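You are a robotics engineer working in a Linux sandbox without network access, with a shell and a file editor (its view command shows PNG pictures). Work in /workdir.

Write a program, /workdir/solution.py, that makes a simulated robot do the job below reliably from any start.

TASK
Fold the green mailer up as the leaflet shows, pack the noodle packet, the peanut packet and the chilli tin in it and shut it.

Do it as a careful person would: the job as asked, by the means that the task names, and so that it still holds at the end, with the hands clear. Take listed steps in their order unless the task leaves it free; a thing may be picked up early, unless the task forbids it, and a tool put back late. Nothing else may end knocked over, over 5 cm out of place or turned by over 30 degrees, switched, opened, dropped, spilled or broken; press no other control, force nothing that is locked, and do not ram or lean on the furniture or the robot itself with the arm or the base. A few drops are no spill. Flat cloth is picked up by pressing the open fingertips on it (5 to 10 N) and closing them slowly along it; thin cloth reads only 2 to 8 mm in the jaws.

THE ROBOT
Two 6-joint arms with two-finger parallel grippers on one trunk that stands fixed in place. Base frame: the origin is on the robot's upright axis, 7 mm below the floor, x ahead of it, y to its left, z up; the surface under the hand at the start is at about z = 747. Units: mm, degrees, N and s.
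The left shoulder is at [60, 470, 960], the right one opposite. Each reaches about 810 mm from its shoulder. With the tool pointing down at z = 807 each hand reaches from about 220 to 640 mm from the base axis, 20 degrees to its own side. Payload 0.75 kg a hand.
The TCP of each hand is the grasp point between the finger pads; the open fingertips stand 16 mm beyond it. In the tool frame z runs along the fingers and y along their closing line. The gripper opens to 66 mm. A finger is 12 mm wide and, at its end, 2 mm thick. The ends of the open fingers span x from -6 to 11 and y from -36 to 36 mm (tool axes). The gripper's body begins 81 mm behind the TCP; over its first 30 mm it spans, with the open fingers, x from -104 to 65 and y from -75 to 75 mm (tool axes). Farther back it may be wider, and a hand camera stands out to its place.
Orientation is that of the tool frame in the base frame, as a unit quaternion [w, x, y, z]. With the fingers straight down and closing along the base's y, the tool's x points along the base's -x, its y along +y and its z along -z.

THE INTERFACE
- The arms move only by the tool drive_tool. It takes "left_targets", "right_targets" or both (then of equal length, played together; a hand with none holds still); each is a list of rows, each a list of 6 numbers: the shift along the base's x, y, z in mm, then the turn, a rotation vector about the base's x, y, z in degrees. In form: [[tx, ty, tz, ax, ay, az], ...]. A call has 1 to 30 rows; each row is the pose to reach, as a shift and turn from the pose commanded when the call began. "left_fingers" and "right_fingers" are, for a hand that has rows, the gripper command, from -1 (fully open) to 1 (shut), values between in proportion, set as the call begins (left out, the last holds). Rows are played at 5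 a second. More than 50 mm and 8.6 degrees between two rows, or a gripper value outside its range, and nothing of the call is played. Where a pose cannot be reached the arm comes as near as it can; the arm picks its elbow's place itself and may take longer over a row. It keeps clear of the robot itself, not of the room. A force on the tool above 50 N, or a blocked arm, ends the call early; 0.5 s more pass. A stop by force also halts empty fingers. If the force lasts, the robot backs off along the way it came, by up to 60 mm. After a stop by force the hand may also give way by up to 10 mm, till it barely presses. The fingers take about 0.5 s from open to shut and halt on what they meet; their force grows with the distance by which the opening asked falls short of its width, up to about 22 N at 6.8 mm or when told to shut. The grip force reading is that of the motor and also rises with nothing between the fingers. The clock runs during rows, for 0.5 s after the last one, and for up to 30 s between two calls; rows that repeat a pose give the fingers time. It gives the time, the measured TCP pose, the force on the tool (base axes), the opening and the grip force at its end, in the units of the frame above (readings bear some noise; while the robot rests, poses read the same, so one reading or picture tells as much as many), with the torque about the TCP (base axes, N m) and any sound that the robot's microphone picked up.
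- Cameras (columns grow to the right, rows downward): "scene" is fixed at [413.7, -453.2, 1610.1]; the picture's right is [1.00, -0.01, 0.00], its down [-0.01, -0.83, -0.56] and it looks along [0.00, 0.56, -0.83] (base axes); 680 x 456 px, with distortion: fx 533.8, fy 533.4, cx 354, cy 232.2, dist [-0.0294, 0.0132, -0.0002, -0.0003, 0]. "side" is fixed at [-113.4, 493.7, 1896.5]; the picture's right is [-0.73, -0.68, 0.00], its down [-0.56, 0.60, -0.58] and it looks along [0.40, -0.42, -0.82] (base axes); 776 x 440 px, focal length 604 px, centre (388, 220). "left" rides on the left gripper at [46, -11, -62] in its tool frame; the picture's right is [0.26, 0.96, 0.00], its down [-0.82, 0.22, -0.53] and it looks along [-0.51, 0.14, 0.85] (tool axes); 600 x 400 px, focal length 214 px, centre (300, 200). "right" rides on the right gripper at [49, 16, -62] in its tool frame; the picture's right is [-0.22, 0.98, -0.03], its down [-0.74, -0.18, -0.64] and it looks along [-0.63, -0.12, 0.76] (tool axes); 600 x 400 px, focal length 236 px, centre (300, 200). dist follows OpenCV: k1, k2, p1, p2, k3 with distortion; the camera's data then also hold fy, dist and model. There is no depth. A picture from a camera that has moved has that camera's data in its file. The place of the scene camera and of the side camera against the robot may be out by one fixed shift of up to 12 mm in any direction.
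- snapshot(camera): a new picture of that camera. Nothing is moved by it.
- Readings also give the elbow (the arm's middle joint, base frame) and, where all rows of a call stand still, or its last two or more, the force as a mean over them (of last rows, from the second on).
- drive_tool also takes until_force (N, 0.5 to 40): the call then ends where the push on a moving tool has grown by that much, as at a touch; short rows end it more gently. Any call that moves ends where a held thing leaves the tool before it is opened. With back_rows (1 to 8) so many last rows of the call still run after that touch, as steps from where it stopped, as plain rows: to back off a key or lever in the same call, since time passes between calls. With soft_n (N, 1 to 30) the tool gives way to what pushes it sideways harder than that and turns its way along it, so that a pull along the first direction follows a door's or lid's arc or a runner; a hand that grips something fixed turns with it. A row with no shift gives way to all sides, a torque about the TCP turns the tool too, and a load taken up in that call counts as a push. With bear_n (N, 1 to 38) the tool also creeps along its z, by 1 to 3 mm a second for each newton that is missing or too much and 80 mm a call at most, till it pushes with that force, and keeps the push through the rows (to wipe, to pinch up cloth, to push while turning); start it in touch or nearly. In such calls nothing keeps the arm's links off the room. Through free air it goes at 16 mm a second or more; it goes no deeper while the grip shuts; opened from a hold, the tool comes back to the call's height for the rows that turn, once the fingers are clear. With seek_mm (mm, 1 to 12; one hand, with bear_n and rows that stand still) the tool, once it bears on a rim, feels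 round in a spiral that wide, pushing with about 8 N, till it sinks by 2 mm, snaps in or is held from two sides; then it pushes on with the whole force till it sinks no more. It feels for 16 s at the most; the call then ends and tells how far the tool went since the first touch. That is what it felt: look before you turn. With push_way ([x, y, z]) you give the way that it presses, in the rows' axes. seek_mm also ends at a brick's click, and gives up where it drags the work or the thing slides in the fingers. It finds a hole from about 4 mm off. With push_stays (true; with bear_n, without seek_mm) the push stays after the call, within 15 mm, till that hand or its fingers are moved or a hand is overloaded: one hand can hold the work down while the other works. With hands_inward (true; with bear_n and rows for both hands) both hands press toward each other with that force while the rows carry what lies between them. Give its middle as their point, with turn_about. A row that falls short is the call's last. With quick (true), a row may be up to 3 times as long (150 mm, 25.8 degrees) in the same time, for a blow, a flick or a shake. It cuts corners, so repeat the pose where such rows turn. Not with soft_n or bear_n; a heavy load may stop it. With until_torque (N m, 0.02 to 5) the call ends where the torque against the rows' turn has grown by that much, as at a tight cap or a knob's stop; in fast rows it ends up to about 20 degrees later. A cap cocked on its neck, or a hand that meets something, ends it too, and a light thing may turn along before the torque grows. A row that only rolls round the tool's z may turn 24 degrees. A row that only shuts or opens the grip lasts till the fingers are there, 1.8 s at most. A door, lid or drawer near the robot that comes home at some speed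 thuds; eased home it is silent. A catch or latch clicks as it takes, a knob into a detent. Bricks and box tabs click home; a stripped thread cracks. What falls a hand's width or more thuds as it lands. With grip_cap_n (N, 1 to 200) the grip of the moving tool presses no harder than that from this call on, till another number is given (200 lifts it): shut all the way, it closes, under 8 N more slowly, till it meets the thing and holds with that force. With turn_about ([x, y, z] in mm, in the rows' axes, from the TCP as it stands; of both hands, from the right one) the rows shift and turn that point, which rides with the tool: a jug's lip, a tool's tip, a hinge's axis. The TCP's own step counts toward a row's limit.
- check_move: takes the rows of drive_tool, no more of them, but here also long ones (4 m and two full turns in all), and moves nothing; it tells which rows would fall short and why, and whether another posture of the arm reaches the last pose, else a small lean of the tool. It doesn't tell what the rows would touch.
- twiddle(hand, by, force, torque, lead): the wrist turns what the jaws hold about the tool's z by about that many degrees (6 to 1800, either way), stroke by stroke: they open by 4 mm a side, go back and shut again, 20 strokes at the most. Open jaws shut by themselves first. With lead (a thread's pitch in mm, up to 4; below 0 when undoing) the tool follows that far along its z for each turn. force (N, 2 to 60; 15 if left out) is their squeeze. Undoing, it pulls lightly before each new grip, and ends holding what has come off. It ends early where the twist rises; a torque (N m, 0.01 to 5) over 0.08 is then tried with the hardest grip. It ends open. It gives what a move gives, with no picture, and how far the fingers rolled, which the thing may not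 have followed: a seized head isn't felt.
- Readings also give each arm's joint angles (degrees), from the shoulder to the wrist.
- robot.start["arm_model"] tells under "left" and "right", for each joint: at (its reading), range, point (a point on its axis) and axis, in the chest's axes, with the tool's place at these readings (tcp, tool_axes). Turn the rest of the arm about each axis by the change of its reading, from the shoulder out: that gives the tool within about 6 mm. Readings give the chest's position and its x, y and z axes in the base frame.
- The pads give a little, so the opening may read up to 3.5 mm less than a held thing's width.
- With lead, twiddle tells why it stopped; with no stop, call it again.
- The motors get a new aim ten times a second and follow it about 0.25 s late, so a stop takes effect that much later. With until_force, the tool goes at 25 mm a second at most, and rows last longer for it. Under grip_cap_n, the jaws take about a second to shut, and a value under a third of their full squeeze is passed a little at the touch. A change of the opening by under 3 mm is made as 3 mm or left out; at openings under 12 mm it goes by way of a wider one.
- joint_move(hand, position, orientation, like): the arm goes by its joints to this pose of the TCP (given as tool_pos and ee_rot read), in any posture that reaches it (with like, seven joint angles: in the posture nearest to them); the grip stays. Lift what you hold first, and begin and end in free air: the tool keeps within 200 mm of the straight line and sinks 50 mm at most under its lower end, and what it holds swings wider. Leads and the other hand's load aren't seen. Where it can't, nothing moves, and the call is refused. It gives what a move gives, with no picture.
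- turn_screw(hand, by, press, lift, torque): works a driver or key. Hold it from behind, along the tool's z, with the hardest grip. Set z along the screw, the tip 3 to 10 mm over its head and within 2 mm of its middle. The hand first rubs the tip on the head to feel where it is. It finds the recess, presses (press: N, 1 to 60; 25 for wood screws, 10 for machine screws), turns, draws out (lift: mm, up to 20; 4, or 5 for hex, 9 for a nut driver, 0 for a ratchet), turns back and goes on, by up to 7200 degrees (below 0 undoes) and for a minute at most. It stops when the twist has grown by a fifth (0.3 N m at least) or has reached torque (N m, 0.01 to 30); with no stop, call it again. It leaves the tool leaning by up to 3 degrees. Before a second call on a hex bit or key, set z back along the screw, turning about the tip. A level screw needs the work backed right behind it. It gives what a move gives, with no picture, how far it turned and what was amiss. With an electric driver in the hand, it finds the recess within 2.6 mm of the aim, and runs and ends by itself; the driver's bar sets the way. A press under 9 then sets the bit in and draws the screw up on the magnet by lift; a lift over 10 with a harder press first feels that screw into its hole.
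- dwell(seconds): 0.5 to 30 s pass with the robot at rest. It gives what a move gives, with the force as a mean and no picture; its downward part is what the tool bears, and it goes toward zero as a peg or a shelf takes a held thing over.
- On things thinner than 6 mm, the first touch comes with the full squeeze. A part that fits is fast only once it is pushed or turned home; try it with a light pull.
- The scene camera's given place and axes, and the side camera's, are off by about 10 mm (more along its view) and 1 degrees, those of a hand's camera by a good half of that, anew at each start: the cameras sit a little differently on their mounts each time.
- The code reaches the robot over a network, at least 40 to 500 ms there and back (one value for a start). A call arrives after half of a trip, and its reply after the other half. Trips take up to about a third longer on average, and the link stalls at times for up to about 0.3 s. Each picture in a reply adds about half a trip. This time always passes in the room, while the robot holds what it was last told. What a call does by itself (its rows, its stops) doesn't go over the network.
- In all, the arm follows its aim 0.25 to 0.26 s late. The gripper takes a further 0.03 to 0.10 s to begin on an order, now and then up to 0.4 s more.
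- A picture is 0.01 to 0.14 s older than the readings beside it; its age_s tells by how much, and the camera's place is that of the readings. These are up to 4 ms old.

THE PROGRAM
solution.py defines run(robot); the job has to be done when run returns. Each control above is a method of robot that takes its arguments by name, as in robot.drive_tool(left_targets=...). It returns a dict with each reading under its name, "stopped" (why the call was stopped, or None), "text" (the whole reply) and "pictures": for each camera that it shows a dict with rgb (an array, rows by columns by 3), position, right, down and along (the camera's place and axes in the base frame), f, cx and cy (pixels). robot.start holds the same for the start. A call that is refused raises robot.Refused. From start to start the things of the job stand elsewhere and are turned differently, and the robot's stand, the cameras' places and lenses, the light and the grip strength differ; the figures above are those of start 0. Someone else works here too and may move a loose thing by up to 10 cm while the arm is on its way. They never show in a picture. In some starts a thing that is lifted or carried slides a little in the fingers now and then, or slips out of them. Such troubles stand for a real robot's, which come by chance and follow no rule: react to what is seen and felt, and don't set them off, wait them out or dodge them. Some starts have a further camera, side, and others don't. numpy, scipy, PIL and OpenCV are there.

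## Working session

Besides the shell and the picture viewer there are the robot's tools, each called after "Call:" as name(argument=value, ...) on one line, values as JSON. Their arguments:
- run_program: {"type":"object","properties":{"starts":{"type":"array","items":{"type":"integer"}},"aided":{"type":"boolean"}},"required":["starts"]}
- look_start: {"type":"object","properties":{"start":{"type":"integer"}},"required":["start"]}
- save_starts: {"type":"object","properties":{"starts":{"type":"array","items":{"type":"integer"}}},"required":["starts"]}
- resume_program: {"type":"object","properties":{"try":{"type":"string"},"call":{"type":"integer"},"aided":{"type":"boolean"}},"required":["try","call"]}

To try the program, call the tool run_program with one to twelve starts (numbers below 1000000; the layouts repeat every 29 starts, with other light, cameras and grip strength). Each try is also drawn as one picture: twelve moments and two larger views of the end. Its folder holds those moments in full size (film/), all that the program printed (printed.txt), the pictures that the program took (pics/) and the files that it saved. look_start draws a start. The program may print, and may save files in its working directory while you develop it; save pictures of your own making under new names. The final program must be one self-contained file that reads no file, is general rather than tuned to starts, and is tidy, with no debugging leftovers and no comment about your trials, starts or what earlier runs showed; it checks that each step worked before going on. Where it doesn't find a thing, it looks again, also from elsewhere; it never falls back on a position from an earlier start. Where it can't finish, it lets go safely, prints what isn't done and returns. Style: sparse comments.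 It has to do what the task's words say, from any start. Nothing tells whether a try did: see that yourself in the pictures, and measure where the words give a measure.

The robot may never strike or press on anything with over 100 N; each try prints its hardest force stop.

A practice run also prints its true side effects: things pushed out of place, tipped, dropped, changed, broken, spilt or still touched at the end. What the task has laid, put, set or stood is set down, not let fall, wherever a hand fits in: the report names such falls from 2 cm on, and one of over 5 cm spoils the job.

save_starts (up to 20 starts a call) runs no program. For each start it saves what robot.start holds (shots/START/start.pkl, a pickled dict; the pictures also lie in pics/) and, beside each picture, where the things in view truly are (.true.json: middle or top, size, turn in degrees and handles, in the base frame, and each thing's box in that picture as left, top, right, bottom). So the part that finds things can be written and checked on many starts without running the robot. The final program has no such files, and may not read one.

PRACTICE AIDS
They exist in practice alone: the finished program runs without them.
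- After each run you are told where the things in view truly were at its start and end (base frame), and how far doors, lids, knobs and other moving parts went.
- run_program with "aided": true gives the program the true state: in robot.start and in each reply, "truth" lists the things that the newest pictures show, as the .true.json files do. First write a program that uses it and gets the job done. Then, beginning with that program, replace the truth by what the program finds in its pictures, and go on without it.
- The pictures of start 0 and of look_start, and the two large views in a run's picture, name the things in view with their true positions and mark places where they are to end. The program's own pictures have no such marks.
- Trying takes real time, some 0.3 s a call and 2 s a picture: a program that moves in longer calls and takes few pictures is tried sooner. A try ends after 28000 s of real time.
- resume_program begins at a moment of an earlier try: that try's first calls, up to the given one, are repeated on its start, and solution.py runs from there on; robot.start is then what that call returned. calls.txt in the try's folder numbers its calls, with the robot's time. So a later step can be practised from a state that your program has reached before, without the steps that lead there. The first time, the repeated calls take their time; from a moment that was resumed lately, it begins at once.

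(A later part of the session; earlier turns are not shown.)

View /workdir/view/a.png

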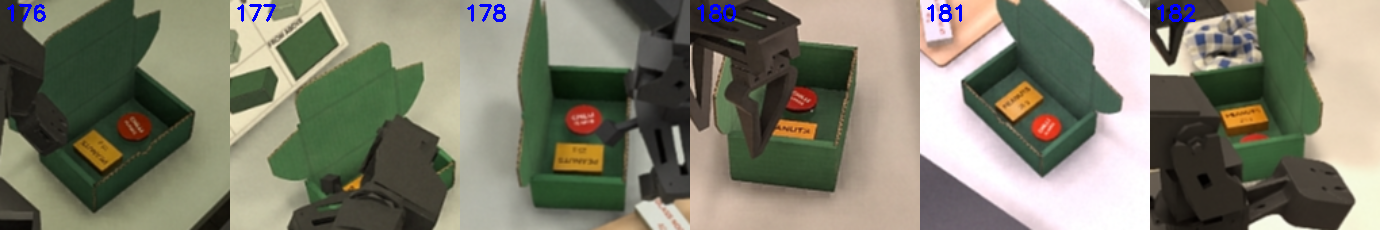

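Call:
run_program(starts=[186,187,188,189,190,191,192,193,194,195,196,197])

```text
start 186: the program ran to its end; ended at 1015 s after 584 calls; force stops 0; side effects: none; picture: runs/179_start186/film.png
truly, at the start (base frame, mm): green mailer middle [331.0, -129.0, 747.0], turned -90.0 degrees; noodle packet middle [297.0, 224.0, 764.0], turned 72.0 degrees; green mailer inside top [335.0, -129.0, 749.0], turned -90.0 degrees; peanut packet middle [385.0, 182.0, 763.0], turned -5.0 degrees; chilli tin middle [452.0, 210.0, 763.0], turned -78.0 degrees; green mailer left outer wall middle [330.0, -4.0, 747.0], turned to -0.0 degrees (shut 90.0, open 0.0); green mailer back wall middle [419.0, -128.0, 747.0], turned to -0.0 degrees (shut 90.0, open 0.0); green mailer left back ear middle [417.0, -13.0, 747.0], turned to 0.0 degrees (shut 90.0, open 0.0); green mailer front wall middle [243.0, -129.0, 747.0], turned to 0.0 degrees (shut 90.0, open 0.0); green mailer left wall top middle [330.0, 31.0, 747.0], turned to 0.0 degrees (shut 90.0, open 0.0); green mailer left front ear middle [244.0, -14.0, 747.0], turned to -0.0 degrees (shut 90.0, open 0.0); green mailer left inner wall middle [330.0, 66.0, 747.0], turned to 0.0 degrees (shut 90.0, open 0.0); green mailer right outer wall middle [331.0, -254.0, 747.0], turned to -0.0 degrees (shut 90.0, open 0.0); green mailer lid middle [505.0, -128.0, 747.0], turned to -0.0 degrees (shut 90.0, open 0.0); green mailer left lid wing middle [505.0, -23.0, 747.0], turned to 0.0 degrees (shut 90.0, open 0.0); green mailer right back ear middle [418.0, -243.0, 747.0], turned to 0.0 degrees (shut 90.0, open 0.0)
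truly, at the end (base frame, mm): green mailer middle [366.0, -80.0, 747.0], turned -99.0 degrees; noodle packet middle [371.0, -83.0, 775.0], turned 81.0 degrees; peanut packet middle [376.0, -55.0, 757.0], turned -9.0 degrees; napkin middle [536.0, 434.0, 762.0], its own corners [[567.0, 478.0, 765.0], [632.0, 356.0, 755.0], [484.0, 375.0, 747.0], [439.0, 517.0, 747.0]], 25% lying open; green mailer right wall top middle [352.0, -170.0, 811.0], turned to 89.3 degrees (shut 90.0, open 0.0); small goods board middle [379.0, 206.0, 750.0], turned -99.0 degrees; green mailer right inner wall middle [352.0, -166.0, 780.0], turned to 90.0 degrees (shut 90.0, open 0.0); green mailer right lid wing middle [354.0, -160.0, 785.0], turned to 95.1 degrees (shut 90.0, open 0.0); green mailer lid middle [366.0, -81.0, 808.0], turned to 91.4 degrees (shut 90.0, open 0.0); green mailer back wall middle [421.0, -89.0, 779.0], turned to 91.0 degrees (shut 90.0, open 0.0); green mailer tuck flap middle [313.0, -72.0, 778.0], turned to 88.1 degrees (shut 90.0, open 0.0); green mailer front wall middle [310.0, -72.0, 779.0], turned to 89.4 degrees (shut 90.0, open 0.0)
truly, parts that move: green mailer left outer wall turns from 90 (shut) to 0 (open) degrees: -0 at the start, -0.1 to 90.5 on the way, 89.6 at the end; green mailer back wall turns from 90 (shut) to 0 (open) degrees: -0 at the start, -0.1 to 91.2 on the way, 91 at the end; green mailer left back ear turns from 90 (shut) to 0 (open) degrees: 0 at the start, -21.4 to 172 on the way, 89.5 at the end; green mailer front wall turns from 90 (shut) to 0 (open) degrees: 0 at the start, 0 to 157.1 on the way, 89.4 at the end; green mailer left wall top turns from 90 (shut) to 0 (open) degrees: 0 at the start, -0.2 to 94.8 on the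 way, 85.5 at the end; green mailer left front ear turns from 90 (shut) to 0 (open) degrees: -0 at the start, -58.6 to 172 on the way, 89.5 at the end; green mailer left inner wall turns from 90 (shut) to 0 (open) degrees: 0 at the start, 0 to 119.2 on the way, 93.8 at the end; green mailer right outer wall turns from 90 (shut) to 0 (open) degrees: -0 at the start, -0 to 90.4 on the way, 89.6 at the end
locking the left side: the side does not lie on the finger

start 187: the program ran to its end; ended at 1244 s after 605 calls; force stops 0; side effects: none; picture: runs/179_start187/film.png
truly, at the start (base frame, mm): green mailer middle [422.0, -213.0, 745.0], turned -123.0 degrees; noodle packet middle [393.0, 122.0, 761.0], turned 150.0 degrees; green mailer inside top [425.0, -215.0, 747.0], turned -123.0 degrees; peanut packet middle [482.0, 99.0, 761.0], turned 68.0 degrees; chilli tin middle [546.0, 89.0, 760.0], turned 112.0 degrees; green mailer front wall middle [348.0, -165.0, 745.0], turned to 0.0 degrees (shut 90.0, open 0.0); small goods board middle [474.0, 115.0, 748.0], turned -97.0 degrees; green mailer right front ear middle [286.0, -262.0, 745.0], turned to -0.0 degrees (shut 90.0, open 0.0); green mailer left front ear middle [411.0, -69.0, 745.0], turned to -0.0 degrees (shut 90.0, open 0.0); green mailer right outer wall middle [354.0, -318.0, 745.0], turned to -0.0 degrees (shut 90.0, open 0.0); green mailer left outer wall middle [490.0, -108.0, 745.0], turned to -0.0 degrees (shut 90.0, open 0.0); green mailer right wall top middle [335.0, -347.0, 745.0], turned to 0.0 degrees (shut 90.0, open 0.0); green mailer back wall middle [496.0, -261.0, 745.0], turned to -0.0 degrees (shut 90.0, open 0.0); green mailer left wall top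 middle [509.0, -79.0, 745.0], turned to 0.0 degrees (shut 90.0, open 0.0); green mailer right inner wall middle [316.0, -376.0, 745.0], turned to 0.0 degrees (shut 90.0, open 0.0); green mailer right back ear middle [432.0, -356.0, 745.0], turned to 0.0 degrees (shut 90.0, open 0.0)
truly, at the end (base frame, mm): green mailer middle [380.0, -64.0, 745.0], turned -97.0 degrees; noodle packet middle [388.0, -69.0, 774.0], turned -99.0 degrees; green mailer inside top [384.0, -65.0, 747.0], turned -97.0 degrees; peanut packet middle [391.0, -38.0, 756.0], turned 176.0 degrees; chilli tin middle [382.0, -105.0, 755.0], turned 124.0 degrees; green mailer right wall top middle [369.0, -154.0, 809.0], turned to 84.0 degrees (shut 90.0, open 0.0); green mailer right outer wall middle [368.0, -157.0, 777.0], turned to 89.6 degrees (shut 90.0, open 0.0); green mailer right inner wall middle [369.0, -150.0, 778.0], turned to 95.3 degrees (shut 90.0, open 0.0); green mailer right lid wing middle [371.0, -144.0, 783.0], turned to 95.7 degrees (shut 90.0, open 0.0); napkin middle [642.0, 290.0, 760.0], its own corners [[677.0, 329.0, 763.0], [727.0, 201.0, 753.0], [583.0, 237.0, 745.0], [555.0, 384.0, 745.0]], 25% lying open; green mailer lid middle [380.0, -64.0, 806.0], turned to 91.5 degrees (shut 90.0, open 0.0); small goods board middle [474.0, 115.0, 748.0], turned -97.0 degrees; green mailer back wall middle [435.0, -71.0, 777.0], turned to 90.9 degrees (shut 90.0, open 0.0); green mailer tuck flap middle [326.0, -58.0, 776.0], turned to 88.1 degrees (shut 90.0, open 0.0); green mailer front wall middle [323.0, -57.0, 777.0], turned to 89.4 degrees (shut 90.0, open 0.0)
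truly, parts that move: green mailer front wall turns from 90 (shut) to 0 (open) degrees: 0 at the start, 0 to 154.2 on the way, 89.4 at the end; green mailer right front ear turns from 90 (shut) to 0 (open) degrees: -0 at the start, -50.1 to 172 on the way, 89.5 at the end; green mailer left front ear turns from 90 (shut) to 0 (open) degrees: -0 at the start, -50.1 to 172 on the way, 89.8 at the end; green mailer right outer wall turns from 90 (shut) to 0 (open) degrees: -0 at the start, -0.1 to 90.5 on the way, 89.6 at the end; green mailer left outer wall turns from 90 (shut) to 0 (open) degrees: -0 at the start, -0.1 to 90.5 on the way, 89.6 at the end; green mailer right wall top turns from 90 (shut) to 0 (open) degrees: 0 at the start, 0 to 99.3 on the way, 84 at the end; green mailer back wall turns from 90 (shut) to 0 (open) degrees: -0 at the start, -0 to 91.2 on the way, 90.9 at the end; green mailer left wall top turns from 90 (shut) to 0 (open) degrees: 0 at the start, 0 to 99.3 on the way, 86.1 at the end
folding the front: the fingers lost their hold

start 188: the program ran to its end; ended at 1180 s after 604 calls; force stops 0; side effects: none; picture: runs/179_start188/film.png
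truly, at the start (base frame, mm): green mailer middle [352.0, -160.0, 734.0], turned -104.0 degrees; noodle packet middle [402.0, 180.0, 750.0], turned 64.0 degrees; green mailer inside top [356.0, -161.0, 736.0], turned -104.0 degrees; peanut packet middle [482.0, 199.0, 750.0], turned -122.0 degrees; chilli tin middle [599.0, 160.0, 750.0], turned 137.0 degrees; small goods board middle [487.0, 184.0, 737.0], turned -98.0 degrees; green mailer front wall middle [267.0, -138.0, 734.0], turned to 0.0 degrees (shut 90.0, open 0.0); green mailer left inner wall middle [400.0, 28.0, 734.0], turned to 0.0 degrees (shut 90.0, open 0.0); green mailer left front ear middle [297.0, -27.0, 734.0], turned to -0.0 degrees (shut 90.0, open 0.0); green mailer left outer wall middle [383.0, -39.0, 734.0], turned to -0.0 degrees (shut 90.0, open 0.0); green mailer back wall middle [437.0, -182.0, 734.0], turned to -0.0 degrees (shut 90.0, open 0.0); green mailer right front ear middle [239.0, -250.0, 734.0], turned to -0.0 degrees (shut 90.0, open 0.0); green mailer right outer wall middle [321.0, -281.0, 734.0], turned to -0.0 degrees (shut 90.0, open 0.0); green mailer left wall top middle [392.0, -5.0, 734.0], turned to 0.0 degrees (shut 90.0, open 0.0); green mailer left back ear middle [465.0, -70.0, 734.0], turned to 0.0 degrees (shut 90.0, open 0.0); green mailer right wall top middle [312.0, -315.0, 734.0], turned to 0.0 degrees (shut 90.0, open 0.0)
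truly, at the end (base frame, mm): green mailer middle [352.0, -63.0, 734.0], turned -103.0 degrees; noodle packet middle [356.0, -67.0, 762.0], turned 77.0 degrees; green mailer inside top [356.0, -64.0, 736.0], turned -103.0 degrees; peanut packet middle [361.0, -37.0, 745.0], turned 164.0 degrees; chilli tin middle [348.0, -103.0, 744.0], turned 122.0 degrees; green mailer right wall top middle [331.0, -151.0, 798.0], turned to 87.9 degrees (shut 90.0, open 0.0); green mailer right outer wall middle [331.0, -154.0, 766.0], turned to 89.6 degrees (shut 90.0, open 0.0); green mailer right inner wall middle [332.0, -147.0, 767.0], turned to 91.5 degrees (shut 90.0, open 0.0); green mailer right lid wing middle [335.0, -141.0, 772.0], turned to 95.4 degrees (shut 90.0, open 0.0); small goods board middle [487.0, 184.0, 737.0], turned -98.0 degrees; napkin middle [659.0, 378.0, 749.0], its own corners [[697.0, 416.0, 752.0], [739.0, 285.0, 742.0], [597.0, 329.0, 734.0], [578.0, 477.0, 734.0]], 25% lying open; green mailer lid middle [352.0, -63.0, 795.0], turned to 91.4 degrees (shut 90.0, open 0.0); green mailer back wall middle [406.0, -75.0, 766.0], turned to 91.0 degrees (shut 90.0, open 0.0); green mailer tuck flap middle [299.0, -51.0, 765.0], turned to 88.1 degrees (shut 90.0, open 0.0); green mailer front wall middle [297.0, -50.0, 766.0], turned to 89.4 degrees (shut 90.0, open 0.0)
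truly, parts that move: green mailer front wall turns from 90 (shut) to 0 (open) degrees: 0 at the start, 0 to 144.6 on the way, 89.4 at the end; green mailer left inner wall turns from 90 (shut) to 0 (open) degrees: 0 at the start, 0 to 118.9 on the way, 95 at the end; green mailer left front ear turns from 90 (shut) to 0 (open) degrees: -0 at the start, -29.1 to 172 on the way, 89.6 at the end; green mailer left outer wall turns from 90 (shut) to 0 (open) degrees: -0 at the start, -0.1 to 91 on the way, 89.6 at the end; green mailer back wall turns from 90 (shut) to 0 (open) degrees: -0 at the start, -0.2 to 91.2 on the way, 91 at the end; green mailer right front ear turns from 90 (shut) to 0 (open) degrees: -0 at the start, -11.1 to 172 on the way, 89.5 at the end; green mailer right outer wall turns from 90 (shut) to 0 (open) degrees: -0 at the start, -0.6 to 90.4 on the way, 89.6 at the end; green mailer left wall top turns from 90 (shut) to 0 (open) degrees: 0 at the start, 0 to 97.5 on the way, 84.3 at the end

start 189: the program ran to its end; ended at 1090 s after 577 calls; force stops 0; side effects: none; picture: runs/179_start189/film.png
truly, at the start (base frame, mm): green mailer middle [388.0, -140.0, 740.0], turned -111.0 degrees; noodle packet middle [351.0, 302.0, 756.0], turned -140.0 degrees; green mailer inside top [392.0, -141.0, 741.0], turned -111.0 degrees; peanut packet middle [333.0, 211.0, 755.0], turned 32.0 degrees; chilli tin middle [368.0, 122.0, 755.0], turned -117.0 degrees; green mailer front wall middle [306.0, -108.0, 740.0], turned to 0.0 degrees (shut 90.0, open 0.0); green mailer right front ear middle [266.0, -216.0, 740.0], turned to -0.0 degrees (shut 90.0, open 0.0); green mailer right outer wall middle [343.0,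 -256.0, 740.0], turned to -0.0 degrees (shut 90.0, open 0.0); green mailer left front ear middle [349.0, -1.0, 740.0], turned to -0.0 degrees (shut 90.0, open 0.0); green mailer right wall top middle [330.0, -289.0, 740.0], turned to 0.0 degrees (shut 90.0, open 0.0); green mailer back wall middle [470.0, -172.0, 740.0], turned to -0.0 degrees (shut 90.0, open 0.0); green mailer left outer wall middle [433.0, -23.0, 740.0], turned to -0.0 degrees (shut 90.0, open 0.0); green mailer right back ear middle [428.0, -278.0, 740.0], turned to 0.0 degrees (shut 90.0, open 0.0); green mailer right inner wall middle [318.0, -321.0, 740.0], turned to 0.0 degrees (shut 90.0, open 0.0); green mailer left wall top middle [446.0, 9.0, 740.0], turned to 0.0 degrees (shut 90.0, open 0.0); small goods board middle [353.0, 228.0, 742.0], turned -178.0 degrees
truly, at the end (base frame, mm): green mailer middle [383.0, -48.0, 740.0], turned -104.0 degrees; noodle packet middle [387.0, -53.0, 767.0], turned -107.0 degrees; peanut packet middle [393.0, -24.0, 750.0], turned -14.0 degrees; chilli tin middle [379.0, -86.0, 750.0], turned -102.0 degrees; small goods board middle [353.0, 228.0, 742.0], turned -178.0 degrees; napkin middle [573.0, 359.0, 754.0], its own corners [[607.0, 401.0, 757.0], [662.0, 274.0, 747.0], [516.0, 304.0, 739.0], [483.0, 449.0, 739.0]], 25% lying open; green mailer right wall top middle [361.0, -135.0, 803.0], turned to 89.8 degrees (shut 90.0, open 0.0); green mailer right outer wall middle [360.0, -139.0, 772.0], turned to 89.6 degrees (shut 90.0, open 0.0); green mailer right inner wall middle [362.0, -132.0, 772.0], turned to 89.6 degrees (shut 90.0, open 0.0); green mailer right lid wing middle [364.0, -126.0, 777.0], turned to 95.4 degrees (shut 90.0,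 open 0.0); green mailer lid middle [383.0, -48.0, 800.0], turned to 91.4 degrees (shut 90.0, open 0.0); green mailer back wall middle [437.0, -62.0, 771.0], turned to 91.0 degrees (shut 90.0, open 0.0); green mailer left wall top middle [405.0, 39.0, 803.0], turned to 89.1 degrees (shut 90.0, open 0.0)
truly, parts that move: green mailer front wall turns from 90 (shut) to 0 (open) degrees: 0 at the start, 0 to 149.1 on the way, 89.3 at the end; green mailer right front ear turns from 90 (shut) to 0 (open) degrees: -0 at the start, -25.2 to 172 on the way, 89.5 at the end; green mailer right outer wall turns from 90 (shut) to 0 (open) degrees: -0 at the start, -0.1 to 90.5 on the way, 89.6 at the end; green mailer left front ear turns from 90 (shut) to 0 (open) degrees: -0 at the start, -33.1 to 172 on the way, 89.6 at the end; green mailer right wall top turns from 90 (shut) to 0 (open) degrees: 0 at the start, 0 to 99.5 on the way, 89.8 at the end; green mailer back wall turns from 90 (shut) to 0 (open) degrees: -0 at the start, -0.1 to 91.2 on the way, 91 at the end; green mailer left outer wall turns from 90 (shut) to 0 (open) degrees: -0 at the start, -0.1 to 90.6 on the way, 89.6 at the end; green mailer right back ear turns from 90 (shut) to 0 (open) degrees: 0 at the start, -12.6 to 172 on the way, 89.5 at the end
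packing the peanut packet: the fingers lost their hold

start 190: the program ran to its end; ended at 1134 s after 621 calls; force stops 0; side effects: none; picture: runs/179_start190/film.png
truly, at the start (base frame, mm): green mailer middle [333.0, -230.0, 742.0], turned -73.0 degrees; noodle packet middle [334.0, 107.0, 757.0], turned 95.0 degrees; green mailer inside top [337.0, -229.0, 743.0], turned -73.0 degrees; peanut packet middle [406.0, 78.0, 757.0], turned 6.0 degrees; chilli tin middle [491.0, 107.0, 757.0], turned 69.0 degrees; green mailer right back ear middle [449.0, -315.0, 742.0], turned to 0.0 degrees (shut 90.0, open 0.0); green mailer right lid wing middle [531.0, -280.0, 742.0], turned to 0.0 degrees (shut 90.0, open 0.0); green mailer back wall middle [417.0, -205.0, 742.0], turned to -0.0 degrees (shut 90.0, open 0.0); green mailer right outer wall middle [369.0, -350.0, 742.0], turned to -0.0 degrees (shut 90.0, open 0.0); small goods board middle [415.0, 99.0, 745.0], turned -99.0 degrees; green mailer lid middle [500.0, -179.0, 742.0], turned to -0.0 degrees (shut 90.0, open 0.0); green mailer right wall top middle [380.0, -383.0, 742.0], turned to 0.0 degrees (shut 90.0, open 0.0); green mailer right inner wall middle [390.0, -416.0, 742.0], turned to 0.0 degrees (shut 90.0, open 0.0); green mailer left inner wall middle [276.0, -45.0, 742.0], turned to 0.0 degrees (shut 90.0, open 0.0); green mailer left wall top middle [286.0, -77.0, 742.0], turned to 0.0 degrees (shut 90.0, open 0.0); green mailer left back ear middle [382.0, -95.0, 742.0], turned to 0.0 degrees (shut 90.0, open 0.0)
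truly, at the end (base frame, mm): green mailer middle [382.0, -93.0, 742.0], turned -92.0 degrees; noodle packet middle [387.0, -101.0, 769.0], turned 89.0 degrees; green mailer inside top [386.0, -93.0, 743.0], turned -92.0 degrees; peanut packet middle [387.0, -68.0, 752.0], turned 1.0 degrees; chilli tin middle [387.0, -132.0, 752.0], turned 78.0 degrees; green mailer right wall top middle [379.0, -183.0, 805.0], turned to 86.3 degrees (shut 90.0, open 0.0); green mailer right outer wall middle [378.0, -187.0, 774.0], turned to 89.6 degrees (shut 90.0, open 0.0); green mailer right inner wall middle [379.0, -179.0, 774.0], turned to 93.0 degrees (shut 90.0, open 0.0); green mailer right lid wing middle [380.0, -173.0, 780.0], turned to 95.4 degrees (shut 90.0, open 0.0); napkin middle [588.0, 261.0, 756.0], its own corners [[625.0, 299.0, 759.0], [670.0, 168.0, 749.0], [527.0, 211.0, 741.0], [506.0, 358.0, 741.0]], 25% lying open; green mailer lid middle [383.0, -93.0, 803.0], turned to 91.5 degrees (shut 90.0, open 0.0); green mailer front wall middle [325.0, -91.0, 773.0], turned to 89.4 degrees (shut 90.0, open 0.0); green mailer tuck flap middle [329.0, -91.0, 772.0], turned to 88.1 degrees (shut 90.0, open 0.0); green mailer back wall middle [438.0, -95.0, 774.0], turned to 90.9 degrees (shut 90.0, open 0.0); small goods board middle [415.0, 99.0, 745.0], turned -99.0 degrees
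truly, parts that move: green mailer right back ear turns from 90 (shut) to 0 (open) degrees: 0 at the start, -24.1 to 172 on the way, 89.5 at the end; green mailer right lid wing turns from 90 (shut) to 0 (open) degrees: 0 at the start, -11.5 to 172 on the way, 95.4 at the end; green mailer back wall turns from 90 (shut) to 0 (open) degrees: -0 at the start, -0.1 to 91.2 on the way, 90.9 at the end; green mailer right outer wall turns from 90 (shut) to 0 (open) degrees: -0 at the start, -0 to 90.4 on the way, 89.6 at the end; green mailer lid turns from 90 (shut) to 0 (open) degrees: -0 at the start, -5.8 to 91.5 on the way, 91.5 at the end; green mailer right wall top turns from 90 (shut) to 0 (open) degrees: 0 at the start, 0 to 99.6 on the way, 86.3 at the end; green mailer right inner wall turns from 90 (shut) to 0 (open) degrees: 0 at the start, 0 to 106.9 on the way, 93 at the end; green mailer left inner wall turns from 90 (shut) to 0 (open) degrees: 0 at the start, 0 to 110.7 on the way, 85.6 at the end

start 191: the program ran to its end; ended at 984 s after 559 calls; force stops 0; side effects: none; picture: runs/179_start191/film.png
truly, at the start (base frame, mm): green mailer middle [359.0, -150.0, 739.0], turned -80.0 degrees; noodle packet middle [505.0, 176.0, 755.0], turned 129.0 degrees; green mailer inside top [363.0, -149.0, 741.0], turned -80.0 degrees; peanut packet middle [407.0, 179.0, 755.0], turned -81.0 degrees; chilli tin middle [337.0, 170.0, 755.0], turned -173.0 degrees; small goods board middle [431.0, 163.0, 742.0], turned 95.0 degrees; green mailer left inner wall middle [327.0, 42.0, 739.0], turned to 0.0 degrees (shut 90.0, open 0.0); green mailer left wall top middle [332.0, 8.0, 739.0], turned to 0.0 degrees (shut 90.0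, open 0.0); green mailer front wall middle [272.0, -164.0, 739.0], turned to -0.0 degrees (shut 90.0, open 0.0); green mailer left front ear middle [254.0, -51.0, 739.0], turned to -0.0 degrees (shut 90.0, open 0.0); green mailer left outer wall middle [338.0, -26.0, 739.0], turned to -0.0 degrees (shut 90.0, open 0.0); green mailer left back ear middle [425.0, -22.0, 739.0], turned to 0.0 degrees (shut 90.0, open 0.0); napkin middle [563.0, 350.0, 754.0], its own corners [[592.0, 394.0, 757.0], [660.0, 274.0, 747.0], [512.0, 289.0, 739.0], [464.0, 430.0, 739.0]], 25% lying open; green mailer right front ear middle [292.0, -277.0, 739.0], turned to -0.0 degrees (shut 90.0, open 0.0); green mailer left lid wing middle [514.0, -17.0, 739.0], turned to 0.0 degrees (shut 90.0, open 0.0); green mailer back wall middle [446.0, -135.0, 739.0], turned to -0.0 degrees (shut 90.0, open 0.0)
truly, at the end (base frame, mm): green mailer middle [372.0, -57.0, 739.0], turned -99.0 degrees; noodle packet middle [377.0, -61.0, 766.0], turned 81.0 degrees; green mailer inside top [375.0, -57.0, 741.0], turned -99.0 degrees; peanut packet middle [382.0, -31.0, 749.0], turned 175.0 degrees; chilli tin middle [371.0, -95.0, 749.0], turned 145.0 degrees; napkin middle [563.0, 350.0, 754.0], its own corners [[592.0, 394.0, 757.0], [660.0, 274.0, 747.0], [512.0, 289.0, 739.0], [464.0, 430.0, 739.0]], 25% lying open; green mailer right wall top middle [358.0, -146.0, 803.0], turned to 85.9 degrees (shut 90.0, open 0.0); green mailer right outer wall middle [357.0, -149.0, 771.0], turned to 89.6 degrees (shut 90.0, open 0.0); green mailer right back ear middle [388.0, -150.0, 769.0], turned to 89.5 degrees (shut 90.0, open 0.0); green mailer right inner wall middle [358.0, -142.0, 772.0], turned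 to 94.0 degrees (shut 90.0, open 0.0); green mailer right lid wing middle [361.0, -136.0, 777.0], turned to 94.8 degrees (shut 90.0, open 0.0); small goods board middle [431.0, 163.0, 742.0], turned 95.0 degrees; green mailer lid middle [372.0, -57.0, 800.0], turned to 91.5 degrees (shut 90.0, open 0.0); green mailer back wall middle [427.0, -65.0, 771.0], turned to 90.9 degrees (shut 90.0, open 0.0); green mailer tuck flap middle [318.0, -48.0, 770.0], turned to 88.1 degrees (shut 90.0, open 0.0); green mailer front wall middle [315.0, -48.0, 771.0], turned to 89.4 degrees (shut 90.0, open 0.0)
truly, parts that move: green mailer left inner wall turns from 90 (shut) to 0 (open) degrees: 0 at the start, 0 to 116.6 on the way, 92.7 at the end; green mailer left wall top turns from 90 (shut) to 0 (open) degrees: 0 at the start, 0 to 93.8 on the way, 86.6 at the end; green mailer front wall turns from 90 (shut) to 0 (open) degrees: -0 at the start, -0 to 157.6 on the way, 89.4 at the end; green mailer left front ear turns from 90 (shut) to 0 (open) degrees: -0 at the start, -62.1 to 172 on the way, 89.5 at the end; green mailer left outer wall turns from 90 (shut) to 0 (open) degrees: -0 at the start, -0.1 to 90.5 on the way, 89.6 at the end; green mailer left back ear turns from 90 (shut) to 0 (open) degrees: 0 at the start, -23.3 to 172 on the way, 89.5 at the end; green mailer right front ear turns from 90 (shut) to 0 (open) degrees: -0 at the start, -62.1 to 172 on the way, 89.5 at the end; green mailer left lid wing turns from 90 (shut) to 0 (open) degrees: 0 at the start, 0 to 172 on the way, 95 at the end

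start 192: the program ran to its end; ended at 1263 s after 695 calls; force stops 0; side effects: none; picture: runs/179_start192/film.png
truly, at the start (base frame, mm): green mailer middle [239.0, -179.0, 737.0], turned -102.0 degrees; noodle packet middle [289.0, 149.0, 753.0], turned 81.0 degrees; green mailer inside top [243.0, -180.0, 739.0], turned -102.0 degrees; peanut packet middle [394.0, 153.0, 752.0], turned -53.0 degrees; chilli tin middle [460.0, 112.0, 753.0], turned 160.0 degrees; green mailer lid middle [410.0, -214.0, 737.0], turned to -0.0 degrees (shut 90.0, open 0.0); green mailer back wall middle [325.0, -197.0, 737.0], turned to -0.0 degrees (shut 90.0, open 0.0); green mailer left lid wing middle [431.0, -111.0, 737.0], turned to 0.0 degrees (shut 90.0, open 0.0); green mailer left back ear middle [347.0, -84.0, 737.0], turned to 0.0 degrees (shut 90.0, open 0.0); green mailer tuck flap middle [491.0, -231.0, 737.0], turned to -0.0 degrees (shut 90.0, open 0.0); green mailer right lid wing middle [389.0, -317.0, 737.0], turned to 0.0 degrees (shut 90.0, open 0.0); green mailer right back ear middle [300.0, -309.0, 737.0], turned to 0.0 degrees (shut 90.0, open 0.0); green mailer left outer wall middle [264.0, -56.0, 737.0], turned to -0.0 degrees (shut 90.0, open 0.0); green mailer left wall top middle [271.0, -22.0, 737.0], turned to 0.0 degrees (shut 90.0, open 0.0); green mailer left inner wall middle [278.0, 11.0, 737.0], turned to 0.0 degrees (shut 90.0, open 0.0); green mailer right outer wall middle [213.0, -301.0, 737.0], turned to -0.0 degrees (shut 90.0, open 0.0)
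truly, at the end (base frame, mm): green mailer middle [369.0, -71.0, 737.0], turned -99.0 degrees; noodle packet middle [376.0, -75.0, 765.0], turned 83.0 degrees; green mailer inside top [372.0, -71.0, 739.0], turned -99.0 degrees; peanut packet middle [379.0, -45.0, 747.0], turned -9.0 degrees; chilli tin middle [368.0, -109.0, 748.0], turned 160.0 degrees; napkin middle [495.0, 338.0, 752.0], its own corners [[530.0, 377.0, 755.0], [580.0, 249.0, 745.0], [435.0, 285.0, 737.0], [408.0, 431.0, 737.0]], 25% lying open; green mailer right wall top middle [355.0, -160.0, 801.0], turned to 86.1 degrees (shut 90.0, open 0.0); green mailer right outer wall middle [354.0, -163.0, 769.0], turned to 89.6 degrees (shut 90.0, open 0.0); green mailer right inner wall middle [355.0, -156.0, 770.0], turned to 93.2 degrees (shut 90.0, open 0.0); green mailer right lid wing middle [357.0, -150.0, 775.0], turned to 95.5 degrees (shut 90.0, open 0.0); mailer leaflet middle [649.0, -258.0, 869.0], turned -105.0 degrees; small goods board middle [385.0, 134.0, 740.0], turned -99.0 degrees; green mailer lid middle [369.0, -71.0, 798.0], turned to 91.5 degrees (shut 90.0, open 0.0); green mailer back wall middle [424.0, -79.0, 769.0], turned to 90.9 degrees (shut 90.0, open 0.0); green mailer tuck flap middle [315.0, -62.0, 768.0], turned to 88.1 degrees (shut 90.0, open 0.0); green mailer front wall middle [312.0, -62.0, 769.0], turned to 89.4 degrees (shut 90.0, open 0.0)
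truly, parts that move: green mailer lid turns from 90 (shut) to 0 (open) degrees: -0 at the start, -7.5 to 91.5 on the way, 91.5 at the end; green mailer back wall turns from 90 (shut) to 0 (open) degrees: -0 at the start, -0.1 to 91.2 on the way, 90.9 at the end; green mailer left lid wing turns from 90 (shut) to 0 (open) degrees: 0 at the start, 0 to 172 on the way, 95.2 at the end; green mailer left back ear turns from 90 (shut) to 0 (open) degrees: 0 at the start, -10.9 to 172 on the way, 89.6 at the end; green mailer tuck flap turns from 90 (shut) to 0 (open) degrees: -0 at the start, -0.4 to 120 on the way, 88.1 at the end; green mailer right lid wing turns from 90 (shut) to 0 (open) degrees: 0 at the start, -8.3 to 172 on the way, 95.5 at the end; green mailer right back ear turns from 90 (shut) to 0 (open) degrees: 0 at the start, -10.1 to 172 on the way, 89.6 at the end; green mailer left outer wall turns from 90 (shut) to 0 (open) degrees: -0 at the start, -0.1 to 91.2 on the way, 89.6 at the end

start 193: the program ran to its end; ended at 959 s after 581 calls; force stops 0; side effects: none; picture: runs/179_start193/film.png
truly, at the start (base frame, mm): green mailer middle [322.0, -79.0, 733.0], turned -124.0 degrees; noodle packet middle [313.0, 195.0, 748.0], turned 88.0 degrees; green mailer inside top [325.0, -81.0, 734.0], turned -124.0 degrees; peanut packet middle [409.0, 209.0, 749.0], turned -20.0 degrees; chilli tin middle [493.0, 198.0, 748.0], turned 78.0 degrees; small goods board middle [393.0, 213.0, 736.0], turned -86.0 degrees; green mailer back wall middle [395.0, -128.0, 733.0], turned to -0.0 degrees (shut 90.0, open 0.0); green mailer left outer wall middle [392.0, 25.0, 733.0], turned to -0.0 degrees (shut 90.0, open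 0.0); green mailer front wall middle [249.0, -29.0, 733.0], turned to 0.0 degrees (shut 90.0, open 0.0); green mailer left back ear middle [458.0, -32.0, 733.0], turned to 0.0 degrees (shut 90.0, open 0.0); green mailer left front ear middle [315.0, 65.0, 733.0], turned to -0.0 degrees (shut 90.0, open 0.0); green mailer left wall top middle [412.0, 53.0, 733.0], turned to 0.0 degrees (shut 90.0, open 0.0); green mailer left inner wall middle [431.0, 82.0, 733.0], turned to 0.0 degrees (shut 90.0, open 0.0); green mailer right outer wall middle [251.0, -182.0, 733.0], turned to -0.0 degrees (shut 90.0, open 0.0); green mailer right back ear middle [329.0, -222.0, 733.0], turned to 0.0 degrees (shut 90.0, open 0.0); green mailer lid middle [466.0, -177.0, 733.0], turned to -0.0 degrees (shut 90.0, open 0.0)
truly, at the end (base frame, mm): green mailer middle [367.0, -55.0, 733.0], turned -101.0 degrees; noodle packet middle [371.0, -63.0, 760.0], turned 78.0 degrees; peanut packet middle [378.0, -31.0, 743.0], turned -11.0 degrees; napkin middle [551.0, 403.0, 747.0], its own corners [[587.0, 442.0, 750.0], [635.0, 312.0, 740.0], [491.0, 352.0, 732.0], [467.0, 498.0, 732.0]], 25% lying open; small goods board middle [393.0, 213.0, 736.0], turned -86.0 degrees; green mailer right wall top middle [349.0, -144.0, 796.0], turned to 88.3 degrees (shut 90.0, open 0.0); green mailer right outer wall middle [348.0, -147.0, 764.0], turned to 89.6 degrees (shut 90.0, open 0.0); green mailer right inner wall middle [350.0, -140.0, 765.0], turned to 91.1 degrees (shut 90.0, open 0.0); green mailer right lid wing middle [352.0, -134.0, 770.0], turned to 94.9 degrees (shut 90.0, open 0.0); green mailer lid middle [367.0, -55.0, 793.0], turned to 91.3 degrees (shut 90.0, open 0.0);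 green mailer back wall middle [421.0, -66.0, 764.0], turned to 91.1 degrees (shut 90.0, open 0.0); green mailer left wall top middle [384.0, 33.0, 796.0], turned to 88.0 degrees (shut 90.0, open 0.0); green mailer tuck flap middle [314.0, -45.0, 763.0], turned to 88.2 degrees (shut 90.0, open 0.0); green mailer front wall middle [311.0, -44.0, 764.0], turned to 89.3 degrees (shut 90.0, open 0.0)
truly, parts that move: green mailer back wall turns from 90 (shut) to 0 (open) degrees: -0 at the start, -0.1 to 91.2 on the way, 91.1 at the end; green mailer left outer wall turns from 90 (shut) to 0 (open) degrees: -0 at the start, -0.1 to 90.5 on the way, 89.6 at the end; green mailer front wall turns from 90 (shut) to 0 (open) degrees: 0 at the start, 0 to 159.7 on the way, 89.3 at the end; green mailer left back ear turns from 90 (shut) to 0 (open) degrees: 0 at the start, -34.9 to 172 on the way, 89.5 at the end; green mailer left front ear turns from 90 (shut) to 0 (open) degrees: -0 at the start, -68.4 to 172 on the way, 89.5 at the end; green mailer left wall top turns from 90 (shut) to 0 (open) degrees: 0 at the start, 0 to 98.6 on the way, 88 at the end; green mailer left inner wall turns from 90 (shut) to 0 (open) degrees: 0 at the start, 0 to 114.2 on the way, 91.4 at the end; green mailer right outer wall turns from 90 (shut) to 0 (open) degrees: -0 at the start, -0.7 to 90.4 on the way, 89.6 at the end
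folding the front: the fingers lost their hold

start 194: the program ran to its end; ended at 1070 s after 574 calls; force stops 0; side effects: none; picture: runs/179_start194/film.png
truly, at the start (base frame, mm): green mailer middle [329.0, -49.0, 737.0], turned -92.0 degrees; noodle packet middle [319.0, 278.0, 752.0], turned -108.0 degrees; green mailer inside top [333.0, -49.0, 739.0], turned -92.0 degrees; peanut packet middle [400.0, 303.0, 752.0], turned -17.0 degrees; chilli tin middle [519.0, 262.0, 752.0], turned -156.0 degrees; green mailer front wall middle [241.0, -45.0, 737.0], turned to 0.0 degrees (shut 90.0, open 0.0); green mailer left front ear middle [247.0, 70.0, 737.0], turned to -0.0 degrees (shut 90.0, open 0.0); green mailer left outer wall middle [334.0, 76.0, 737.0], turned to -0.0 degrees (shut 90.0, open 0.0); green mailer left wall top middle [335.0, 111.0, 737.0], turned to 0.0 degrees (shut 90.0, open 0.0); green mailer back wall middle [417.0, -52.0, 737.0], turned to -0.0 degrees (shut 90.0, open 0.0); green mailer left inner wall middle [337.0, 145.0, 737.0], turned to 0.0 degrees (shut 90.0, open 0.0); green mailer left back ear middle [420.0, 63.0, 737.0], turned to 0.0 degrees (shut 90.0, open 0.0); green mailer right front ear middle [238.0, -160.0, 737.0], turned to -0.0 degrees (shut 90.0, open 0.0); green mailer right outer wall middle [324.0, -173.0, 737.0], turned to -0.0 degrees (shut 90.0, open 0.0); green mailer right back ear middle [411.0, -167.0, 737.0], turned to 0.0 degrees (shut 90.0, open 0.0); green mailer right wall top middle [323.0, -208.0, 737.0], turned to 0.0 degrees (shut 90.0, open 0.0)
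truly, at the end (base frame, mm): green mailer middle [368.0, -62.0, 737.0], turned -98.0 degrees; noodle packet middle [373.0, -67.0, 764.0], turned -99.0 degrees; peanut packet middle [378.0, -36.0, 747.0], turned -7.0 degrees; napkin middle [512.0, 466.0, 752.0], its own corners [[543.0, 509.0, 754.0], [605.0, 386.0, 745.0], [458.0, 408.0, 736.0], [416.0, 551.0, 736.0]], 25% lying open; small goods board middle [404.0, 285.0, 740.0], turned -91.0 degrees; green mailer right wall top middle [355.0, -152.0, 800.0], turned to 89.5 degrees (shut 90.0, open 0.0); green mailer right outer wall middle [355.0, -155.0, 769.0], turned to 89.6 degrees (shut 90.0, open 0.0); green mailer right back ear middle [386.0, -156.0, 767.0], turned to 89.5 degrees (shut 90.0, open 0.0); green mailer right inner wall middle [356.0, -148.0, 769.0], turned to 89.8 degrees (shut 90.0, open 0.0); green mailer right lid wing middle [358.0, -141.0, 775.0], turned to 95.4 degrees (shut 90.0, open 0.0); green mailer lid middle [368.0, -62.0, 798.0], turned to 91.4 degrees (shut 90.0, open 0.0); green mailer back wall middle [423.0, -70.0, 769.0], turned to 91.0 degrees (shut 90.0, open 0.0); green mailer tuck flap middle [315.0, -55.0, 768.0], turned to 88.2 degrees (shut 90.0, open 0.0); green mailer front wall middle [312.0, -54.0, 769.0], turned to 89.4 degrees (shut 90.0, open 0.0); green mailer left wall top middle [380.0, 27.0, 801.0], turned to 83.2 degrees (shut 90.0, open 0.0)
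truly, parts that move: green mailer front wall turns from 90 (shut) to 0 (open) degrees: 0 at the start, 0 to 156.3 on the way, 89.4 at the end; green mailer left front ear turns from 90 (shut) to 0 (open) degrees: -0 at the start, -55.9 to 172 on the way, 89.9 at the end; green mailer left outer wall turns from 90 (shut) to 0 (open) degrees: -0 at the start, -0.1 to 90.5 on the way, 89.7 at the end; green mailer left wall top turns from 90 (shut) to 0 (open) degrees: 0 at the start, 0 to 99 on the way, 83.2 at the end; green mailer back wall turns from 90 (shut) to 0 (open) degrees: -0 at the start, -0.1 to 91.2 on the way, 91 at the end; green mailer left inner wall turns from 90 (shut) to 0 (open) degrees: 0 at the start, 0 to 115.2 on the way, 97 at the end; green mailer left back ear turns from 90 (shut) to 0 (open) degrees: 0 at the start, -22.4 to 172 on the way, 89.7 at the end; green mailer right front ear turns from 90 (shut) to 0 (open) degrees: -0 at the start, -55.9 to 172 on the way, 89.5 at the end
packing the noodle packet: the fingers lost their hold

start 195: the program ran to its end; ended at 1214 s after 657 calls; force stops 0; side effects: none; picture: runs/179_start195/film.png
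truly, at the start (base frame, mm): green mailer middle [397.0, -257.0, 732.0], turned -81.0 degrees; noodle packet middle [386.0, 111.0, 748.0], turned 131.0 degrees; green mailer inside top [401.0, -256.0, 733.0], turned -81.0 degrees; peanut packet middle [475.0, 126.0, 746.0], turned -68.0 degrees; chilli tin middle [561.0, 100.0, 747.0], turned 75.0 degrees; green mailer front wall middle [310.0, -270.0, 732.0], turned to 0.0 degrees (shut 90.0, open 0.0); green mailer back wall middle [484.0, -243.0, 732.0], turned to -0.0 degrees (shut 90.0, open 0.0); green mailer left outer wall middle [378.0, -133.0, 732.0], turned to -0.0 degrees (shut 90.0, open 0.0); green mailer left front ear middle [294.0, -156.0, 732.0], turned to -0.0 degrees (shut 90.0, open 0.0); green mailer left back ear middle [465.0, -130.0, 732.0], turned to 0.0 degrees (shut 90.0, open 0.0); green mailer left wall top middle [373.0, -99.0, 732.0], turned to 0.0 degrees (shut 90.0, open 0.0); green mailer right outer wall middle [416.0, -380.0, 732.0], turned to -0.0 degrees (shut 90.0, open 0.0); green mailer left inner wall middle [368.0, -65.0, 732.0], turned to 0.0 degrees (shut 90.0, open 0.0); green mailer right front ear middle [328.0, -383.0, 732.0], turned to -0.0 degrees (shut 90.0, open 0.0); green mailer right back ear middle [500.0, -357.0, 732.0], turned to 0.0 degrees (shut 90.0, open 0.0); green mailer lid middle [569.0, -230.0, 732.0], turned to -0.0 degrees (shut 90.0, open 0.0)
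truly, at the end (base frame, mm): green mailer middle [369.0, -63.0, 732.0], turned -99.0 degrees; noodle packet middle [374.0, -70.0, 761.0], turned 80.0 degrees; green mailer inside top [373.0, -63.0, 733.0], turned -99.0 degrees; peanut packet middle [379.0, -37.0, 741.0], turned -10.0 degrees; chilli tin middle [369.0, -103.0, 742.0], turned 66.0 degrees; green mailer right wall top middle [355.0, -152.0, 795.0], turned to 91.3 degrees (shut 90.0, open 0.0); green mailer right outer wall middle [355.0, -155.0, 764.0], turned to 89.6 degrees (shut 90.0, open 0.0); green mailer right inner wall middle [356.0, -148.0, 764.0], turned to 88.0 degrees (shut 90.0, open 0.0); green mailer right lid wing middle [358.0, -142.0, 769.0], turned to 95.2 degrees (shut 90.0, open 0.0); napkin middle [647.0, 285.0, 746.0], its own corners [[681.0, 326.0, 749.0], [736.0, 199.0, 739.0], [590.0, 230.0, 731.0], [557.0, 375.0, 731.0]], 25% lying open; green mailer lid middle [370.0, -63.0, 792.0], turned to 91.3 degrees (shut 90.0, open 0.0); small goods board middle [479.0, 116.0, 734.0], turned -92.0 degrees; green mailer back wall middle [425.0, -71.0, 763.0], turned to 91.1 degrees (shut 90.0, open 0.0); green mailer tuck flap middle [316.0, -54.0, 762.0], turned to 88.3 degrees (shut 90.0, open 0.0); green mailer front wall middle [313.0, -54.0, 763.0], turned to 89.2 degrees (shut 90.0, open 0.0)
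truly, parts that move: green mailer front wall turns from 90 (shut) to 0 (open) degrees: 0 at the start, 0 to 159.4 on the way, 89.2 at the end; green mailer back wall turns from 90 (shut) to 0 (open) degrees: -0 at the start, -0.2 to 91.2 on the way, 91.1 at the end; green mailer left outer wall turns from 90 (shut) to 0 (open) degrees: -0 at the start, -0.1 to 90.5 on the way, 89.6 at the end; green mailer left front ear turns from 90 (shut) to 0 (open) degrees: -0 at the start, -67.8 to 172 on the way, 89.5 at the end; green mailer left back ear turns from 90 (shut) to 0 (open) degrees: 0 at the start, -19.1 to 172 on the way, 89.8 at the end; green mailer left wall top turns from 90 (shut) to 0 (open) degrees: 0 at the start, 0 to 98.9 on the way, 85.1 at the end; green mailer right outer wall turns from 90 (shut) to 0 (open) degrees: -0 at the start, -0.9 to 90.5 on the way, 89.6 at the end; green mailer left inner wall turns from 90 (shut) to 0 (open) degrees: 0 at the start, 0 to 111.2 on the way, 94.2 at the end

start 196: the program ran to its end; ended at 1280 s after 675 calls; force stops 0; side effects: none; picture: runs/179_start196/film.png
truly, at the start (base frame, mm): green mailer middle [317.0, -180.0, 732.0], turned -137.0 degrees; noodle packet middle [458.0, 101.0, 747.0], turned 49.0 degrees; green mailer inside top [319.0, -183.0, 733.0], turned -137.0 degrees; peanut packet middle [384.0, 147.0, 747.0], turned -102.0 degrees; chilli tin middle [305.0, 135.0, 747.0], turned 147.0 degrees; small goods board middle [387.0, 126.0, 734.0], turned 83.0 degrees; green mailer left front ear middle [342.0, -38.0, 732.0], turned to -0.0 degrees (shut 90.0, open 0.0); green mailer front wall middle [257.0, -115.0, 732.0], turned to 0.0 degrees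 (shut 90.0, open 0.0); green mailer back wall middle [376.0, -244.0, 732.0], turned to -0.0 degrees (shut 90.0, open 0.0); green mailer left outer wall middle [408.0, -95.0, 732.0], turned to -0.0 degrees (shut 90.0, open 0.0); green mailer right outer wall middle [225.0, -264.0, 732.0], turned to -0.0 degrees (shut 90.0, open 0.0); green mailer left back ear middle [460.0, -165.0, 732.0], turned to 0.0 degrees (shut 90.0, open 0.0); green mailer right front ear middle [173.0, -194.0, 732.0], turned to -0.0 degrees (shut 90.0, open 0.0); green mailer left inner wall middle [459.0, -48.0, 732.0], turned to 0.0 degrees (shut 90.0, open 0.0); green mailer right back ear middle [291.0, -321.0, 732.0], turned to 0.0 degrees (shut 90.0, open 0.0); green mailer left wall top middle [434.0, -71.0, 732.0], turned to 0.0 degrees (shut 90.0, open 0.0)
truly, at the end (base frame, mm): green mailer middle [372.0, -78.0, 732.0], turned -96.0 degrees; noodle packet middle [379.0, -85.0, 760.0], turned 84.0 degrees; green mailer inside top [376.0, -79.0, 733.0], turned -96.0 degrees; peanut packet middle [381.0, -51.0, 742.0], turned 176.0 degrees; chilli tin middle [377.0, -115.0, 742.0], turned 84.0 degrees; green mailer right wall top middle [363.0, -168.0, 795.0], turned to 91.0 degrees (shut 90.0, open 0.0); green mailer right outer wall middle [363.0, -171.0, 763.0], turned to 89.6 degrees (shut 90.0, open 0.0); green mailer right inner wall middle [363.0, -164.0, 764.0], turned to 88.3 degrees (shut 90.0, open 0.0); green mailer right lid wing middle [365.0, -158.0, 769.0], turned to 95.4 degrees (shut 90.0, open 0.0); napkin middle [542.0, 278.0, 746.0], its own corners [[579.0, 316.0, 749.0], [622.0, 185.0, 739.0], [480.0, 229.0, 731.0], [460.0, 376.0, 731.0]], 25% lying open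; small goods board middle [387.0, 126.0, 734.0], turned 83.0 degrees; green mailer lid middle [373.0, -78.0, 792.0], turned to 91.4 degrees (shut 90.0, open 0.0); green mailer back wall middle [428.0, -84.0, 763.0], turned to 91.0 degrees (shut 90.0, open 0.0); mailer leaflet middle [700.0, -250.0, 863.0], turned -98.0 degrees; green mailer tuck flap middle [319.0, -73.0, 762.0], turned to 88.2 degrees (shut 90.0, open 0.0); green mailer front wall middle [316.0, -72.0, 763.0], turned to 89.4 degrees (shut 90.0, open 0.0)
truly, parts that move: green mailer left front ear turns from 90 (shut) to 0 (open) degrees: -0 at the start, -28.9 to 172 on the way, 89.5 at the end; green mailer front wall turns from 90 (shut) to 0 (open) degrees: 0 at the start, 0 to 146.4 on the way, 89.4 at the end; green mailer back wall turns from 90 (shut) to 0 (open) degrees: -0 at the start, -0.1 to 91.2 on the way, 91 at the end; green mailer left outer wall turns from 90 (shut) to 0 (open) degrees: -0 at the start, -0.1 to 93.8 on the way, 89.7 at the end; green mailer right outer wall turns from 90 (shut) to 0 (open) degrees: -0 at the start, -0.3 to 90.4 on the way, 89.6 at the end; green mailer left back ear turns from 90 (shut) to 0 (open) degrees: 0 at the start, -10 to 172 on the way, 89.5 at the end; green mailer right front ear turns from 90 (shut) to 0 (open) degrees: -0 at the start, -17.8 to 172 on the way, 89.5 at the end; green mailer left inner wall turns from 90 (shut) to 0 (open) degrees: 0 at the start, 0 to 120.6 on the way, 101.5 at the end

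start 197: the program ran to its end; ended at 1310 s after 672 calls; force stops 0; side effects: none; picture: runs/179_start197/film.png
truly, at the start (base frame, mm): green mailer middle [381.0, -203.0, 736.0], turned -108.0 degrees; noodle packet middle [372.0, 103.0, 752.0], turned 166.0 degrees; green mailer inside top [385.0, -205.0, 737.0], turned -108.0 degrees; peanut packet middle [482.0, 85.0, 751.0], turned 81.0 degrees; chilli tin middle [584.0, 59.0, 750.0], turned -57.0 degrees; green mailer front wall middle [298.0, -177.0, 736.0], turned to 0.0 degrees (shut 90.0, open 0.0); green mailer right outer wall middle [343.0, -322.0, 736.0], turned to -0.0 degrees (shut 90.0, open 0.0); green mailer right front ear middle [264.0, -286.0, 736.0], turned to -0.0 degrees (shut 90.0, open 0.0); green mailer right wall top middle [332.0, -356.0, 736.0], turned to 0.0 degrees (shut 90.0, open 0.0); green mailer back wall middle [465.0, -230.0, 736.0], turned to -0.0 degrees (shut 90.0, open 0.0); green mailer right back ear middle [429.0, -339.0, 736.0], turned to 0.0 degrees (shut 90.0, open 0.0); green mailer right inner wall middle [322.0, -388.0, 736.0], turned to 0.0 degrees (shut 90.0, open 0.0); green mailer left front ear middle [333.0, -67.0, 736.0], turned to -0.0 degrees (shut 90.0, open 0.0); green mailer left outer wall middle [419.0, -84.0, 736.0], turned to -0.0 degrees (shut 90.0, open 0.0); green mailer left back ear middle [499.0, -120.0, 736.0], turned to 0.0 degrees (shut 90.0, open 0.0); green mailer left wall top middle [430.0, -51.0, 736.0], turned to 0.0 degrees (shut 90.0, open 0.0)
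truly, at the end (base frame, mm): green mailer middle [363.0, -75.0, 736.0], turned -96.0 degrees; noodle packet middle [370.0, -78.0, 764.0], turned -96.0 degrees; green mailer inside top [367.0, -75.0, 737.0], turned -96.0 degrees; peanut packet middle [372.0, -47.0, 746.0], turned 173.0 degrees; chilli tin middle [366.0, -112.0, 745.0], turned -35.0 degrees; green mailer right wall top middle [353.0, -165.0, 799.0], turned to 83.6 degrees (shut 90.0, open 0.0); green mailer right outer wall middle [353.0, -168.0, 767.0], turned to 89.6 degrees (shut 90.0, open 0.0); green mailer right inner wall middle [353.0, -161.0, 768.0], turned to 96.4 degrees (shut 90.0, open 0.0); green mailer right lid wing middle [355.0, -154.0, 773.0], turned to 95.2 degrees (shut 90.0, open 0.0); napkin middle [629.0, 280.0, 750.0], its own corners [[664.0, 319.0, 753.0], [714.0, 191.0, 743.0], [570.0, 227.0, 735.0], [542.0, 373.0, 735.0]], 25% lying open; green mailer lid middle [363.0, -75.0, 796.0], turned to 91.4 degrees (shut 90.0, open 0.0); green mailer back wall middle [418.0, -81.0, 767.0], turned to 91.0 degrees (shut 90.0, open 0.0); green mailer tuck flap middle [309.0, -69.0, 766.0], turned to 88.1 degrees (shut 90.0, open 0.0); green mailer front wall middle [306.0, -69.0, 767.0], turned to 89.4 degrees (shut 90.0, open 0.0); small goods board middle [474.0, 94.0, 738.0], turned -107.0 degrees
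truly, parts that move: green mailer front wall turns from 90 (shut) to 0 (open) degrees: 0 at the start, 0 to 144.2 on the way, 89.4 at the end; green mailer right outer wall turns from 90 (shut) to 0 (open) degrees: -0 at the start, -1 to 90.4 on the way, 89.6 at the end; green mailer right front ear turns from 90 (shut) to 0 (open) degrees: -0 at the start, -13.5 to 172 on the way, 89.5 at the end; green mailer right wall top turns from 90 (shut) to 0 (open) degrees: 0 at the start, 0 to 99.6 on the way, 83.6 at the end; green mailer back wall turns from 90 (shut) to 0 (open) degrees: -0 at the start, -0.1 to 91.2 on the way, 91 at the end; green mailer right back ear turns from 90 (shut) to 0 (open) degrees: 0 at the start, -10.1 to 172 on the way, 89.5 at the end; green mailer right inner wall turns from 90 (shut) to 0 (open) degrees: 0 at the start, 0 to 119 on the way, 96.4 at the end; green mailer left front ear turns from 90 (shut) to 0 (open) degrees: -0 at the start, -25.1 to 172 on the way, 89.5 at the end
folding the front: the fingers lost their hold
```

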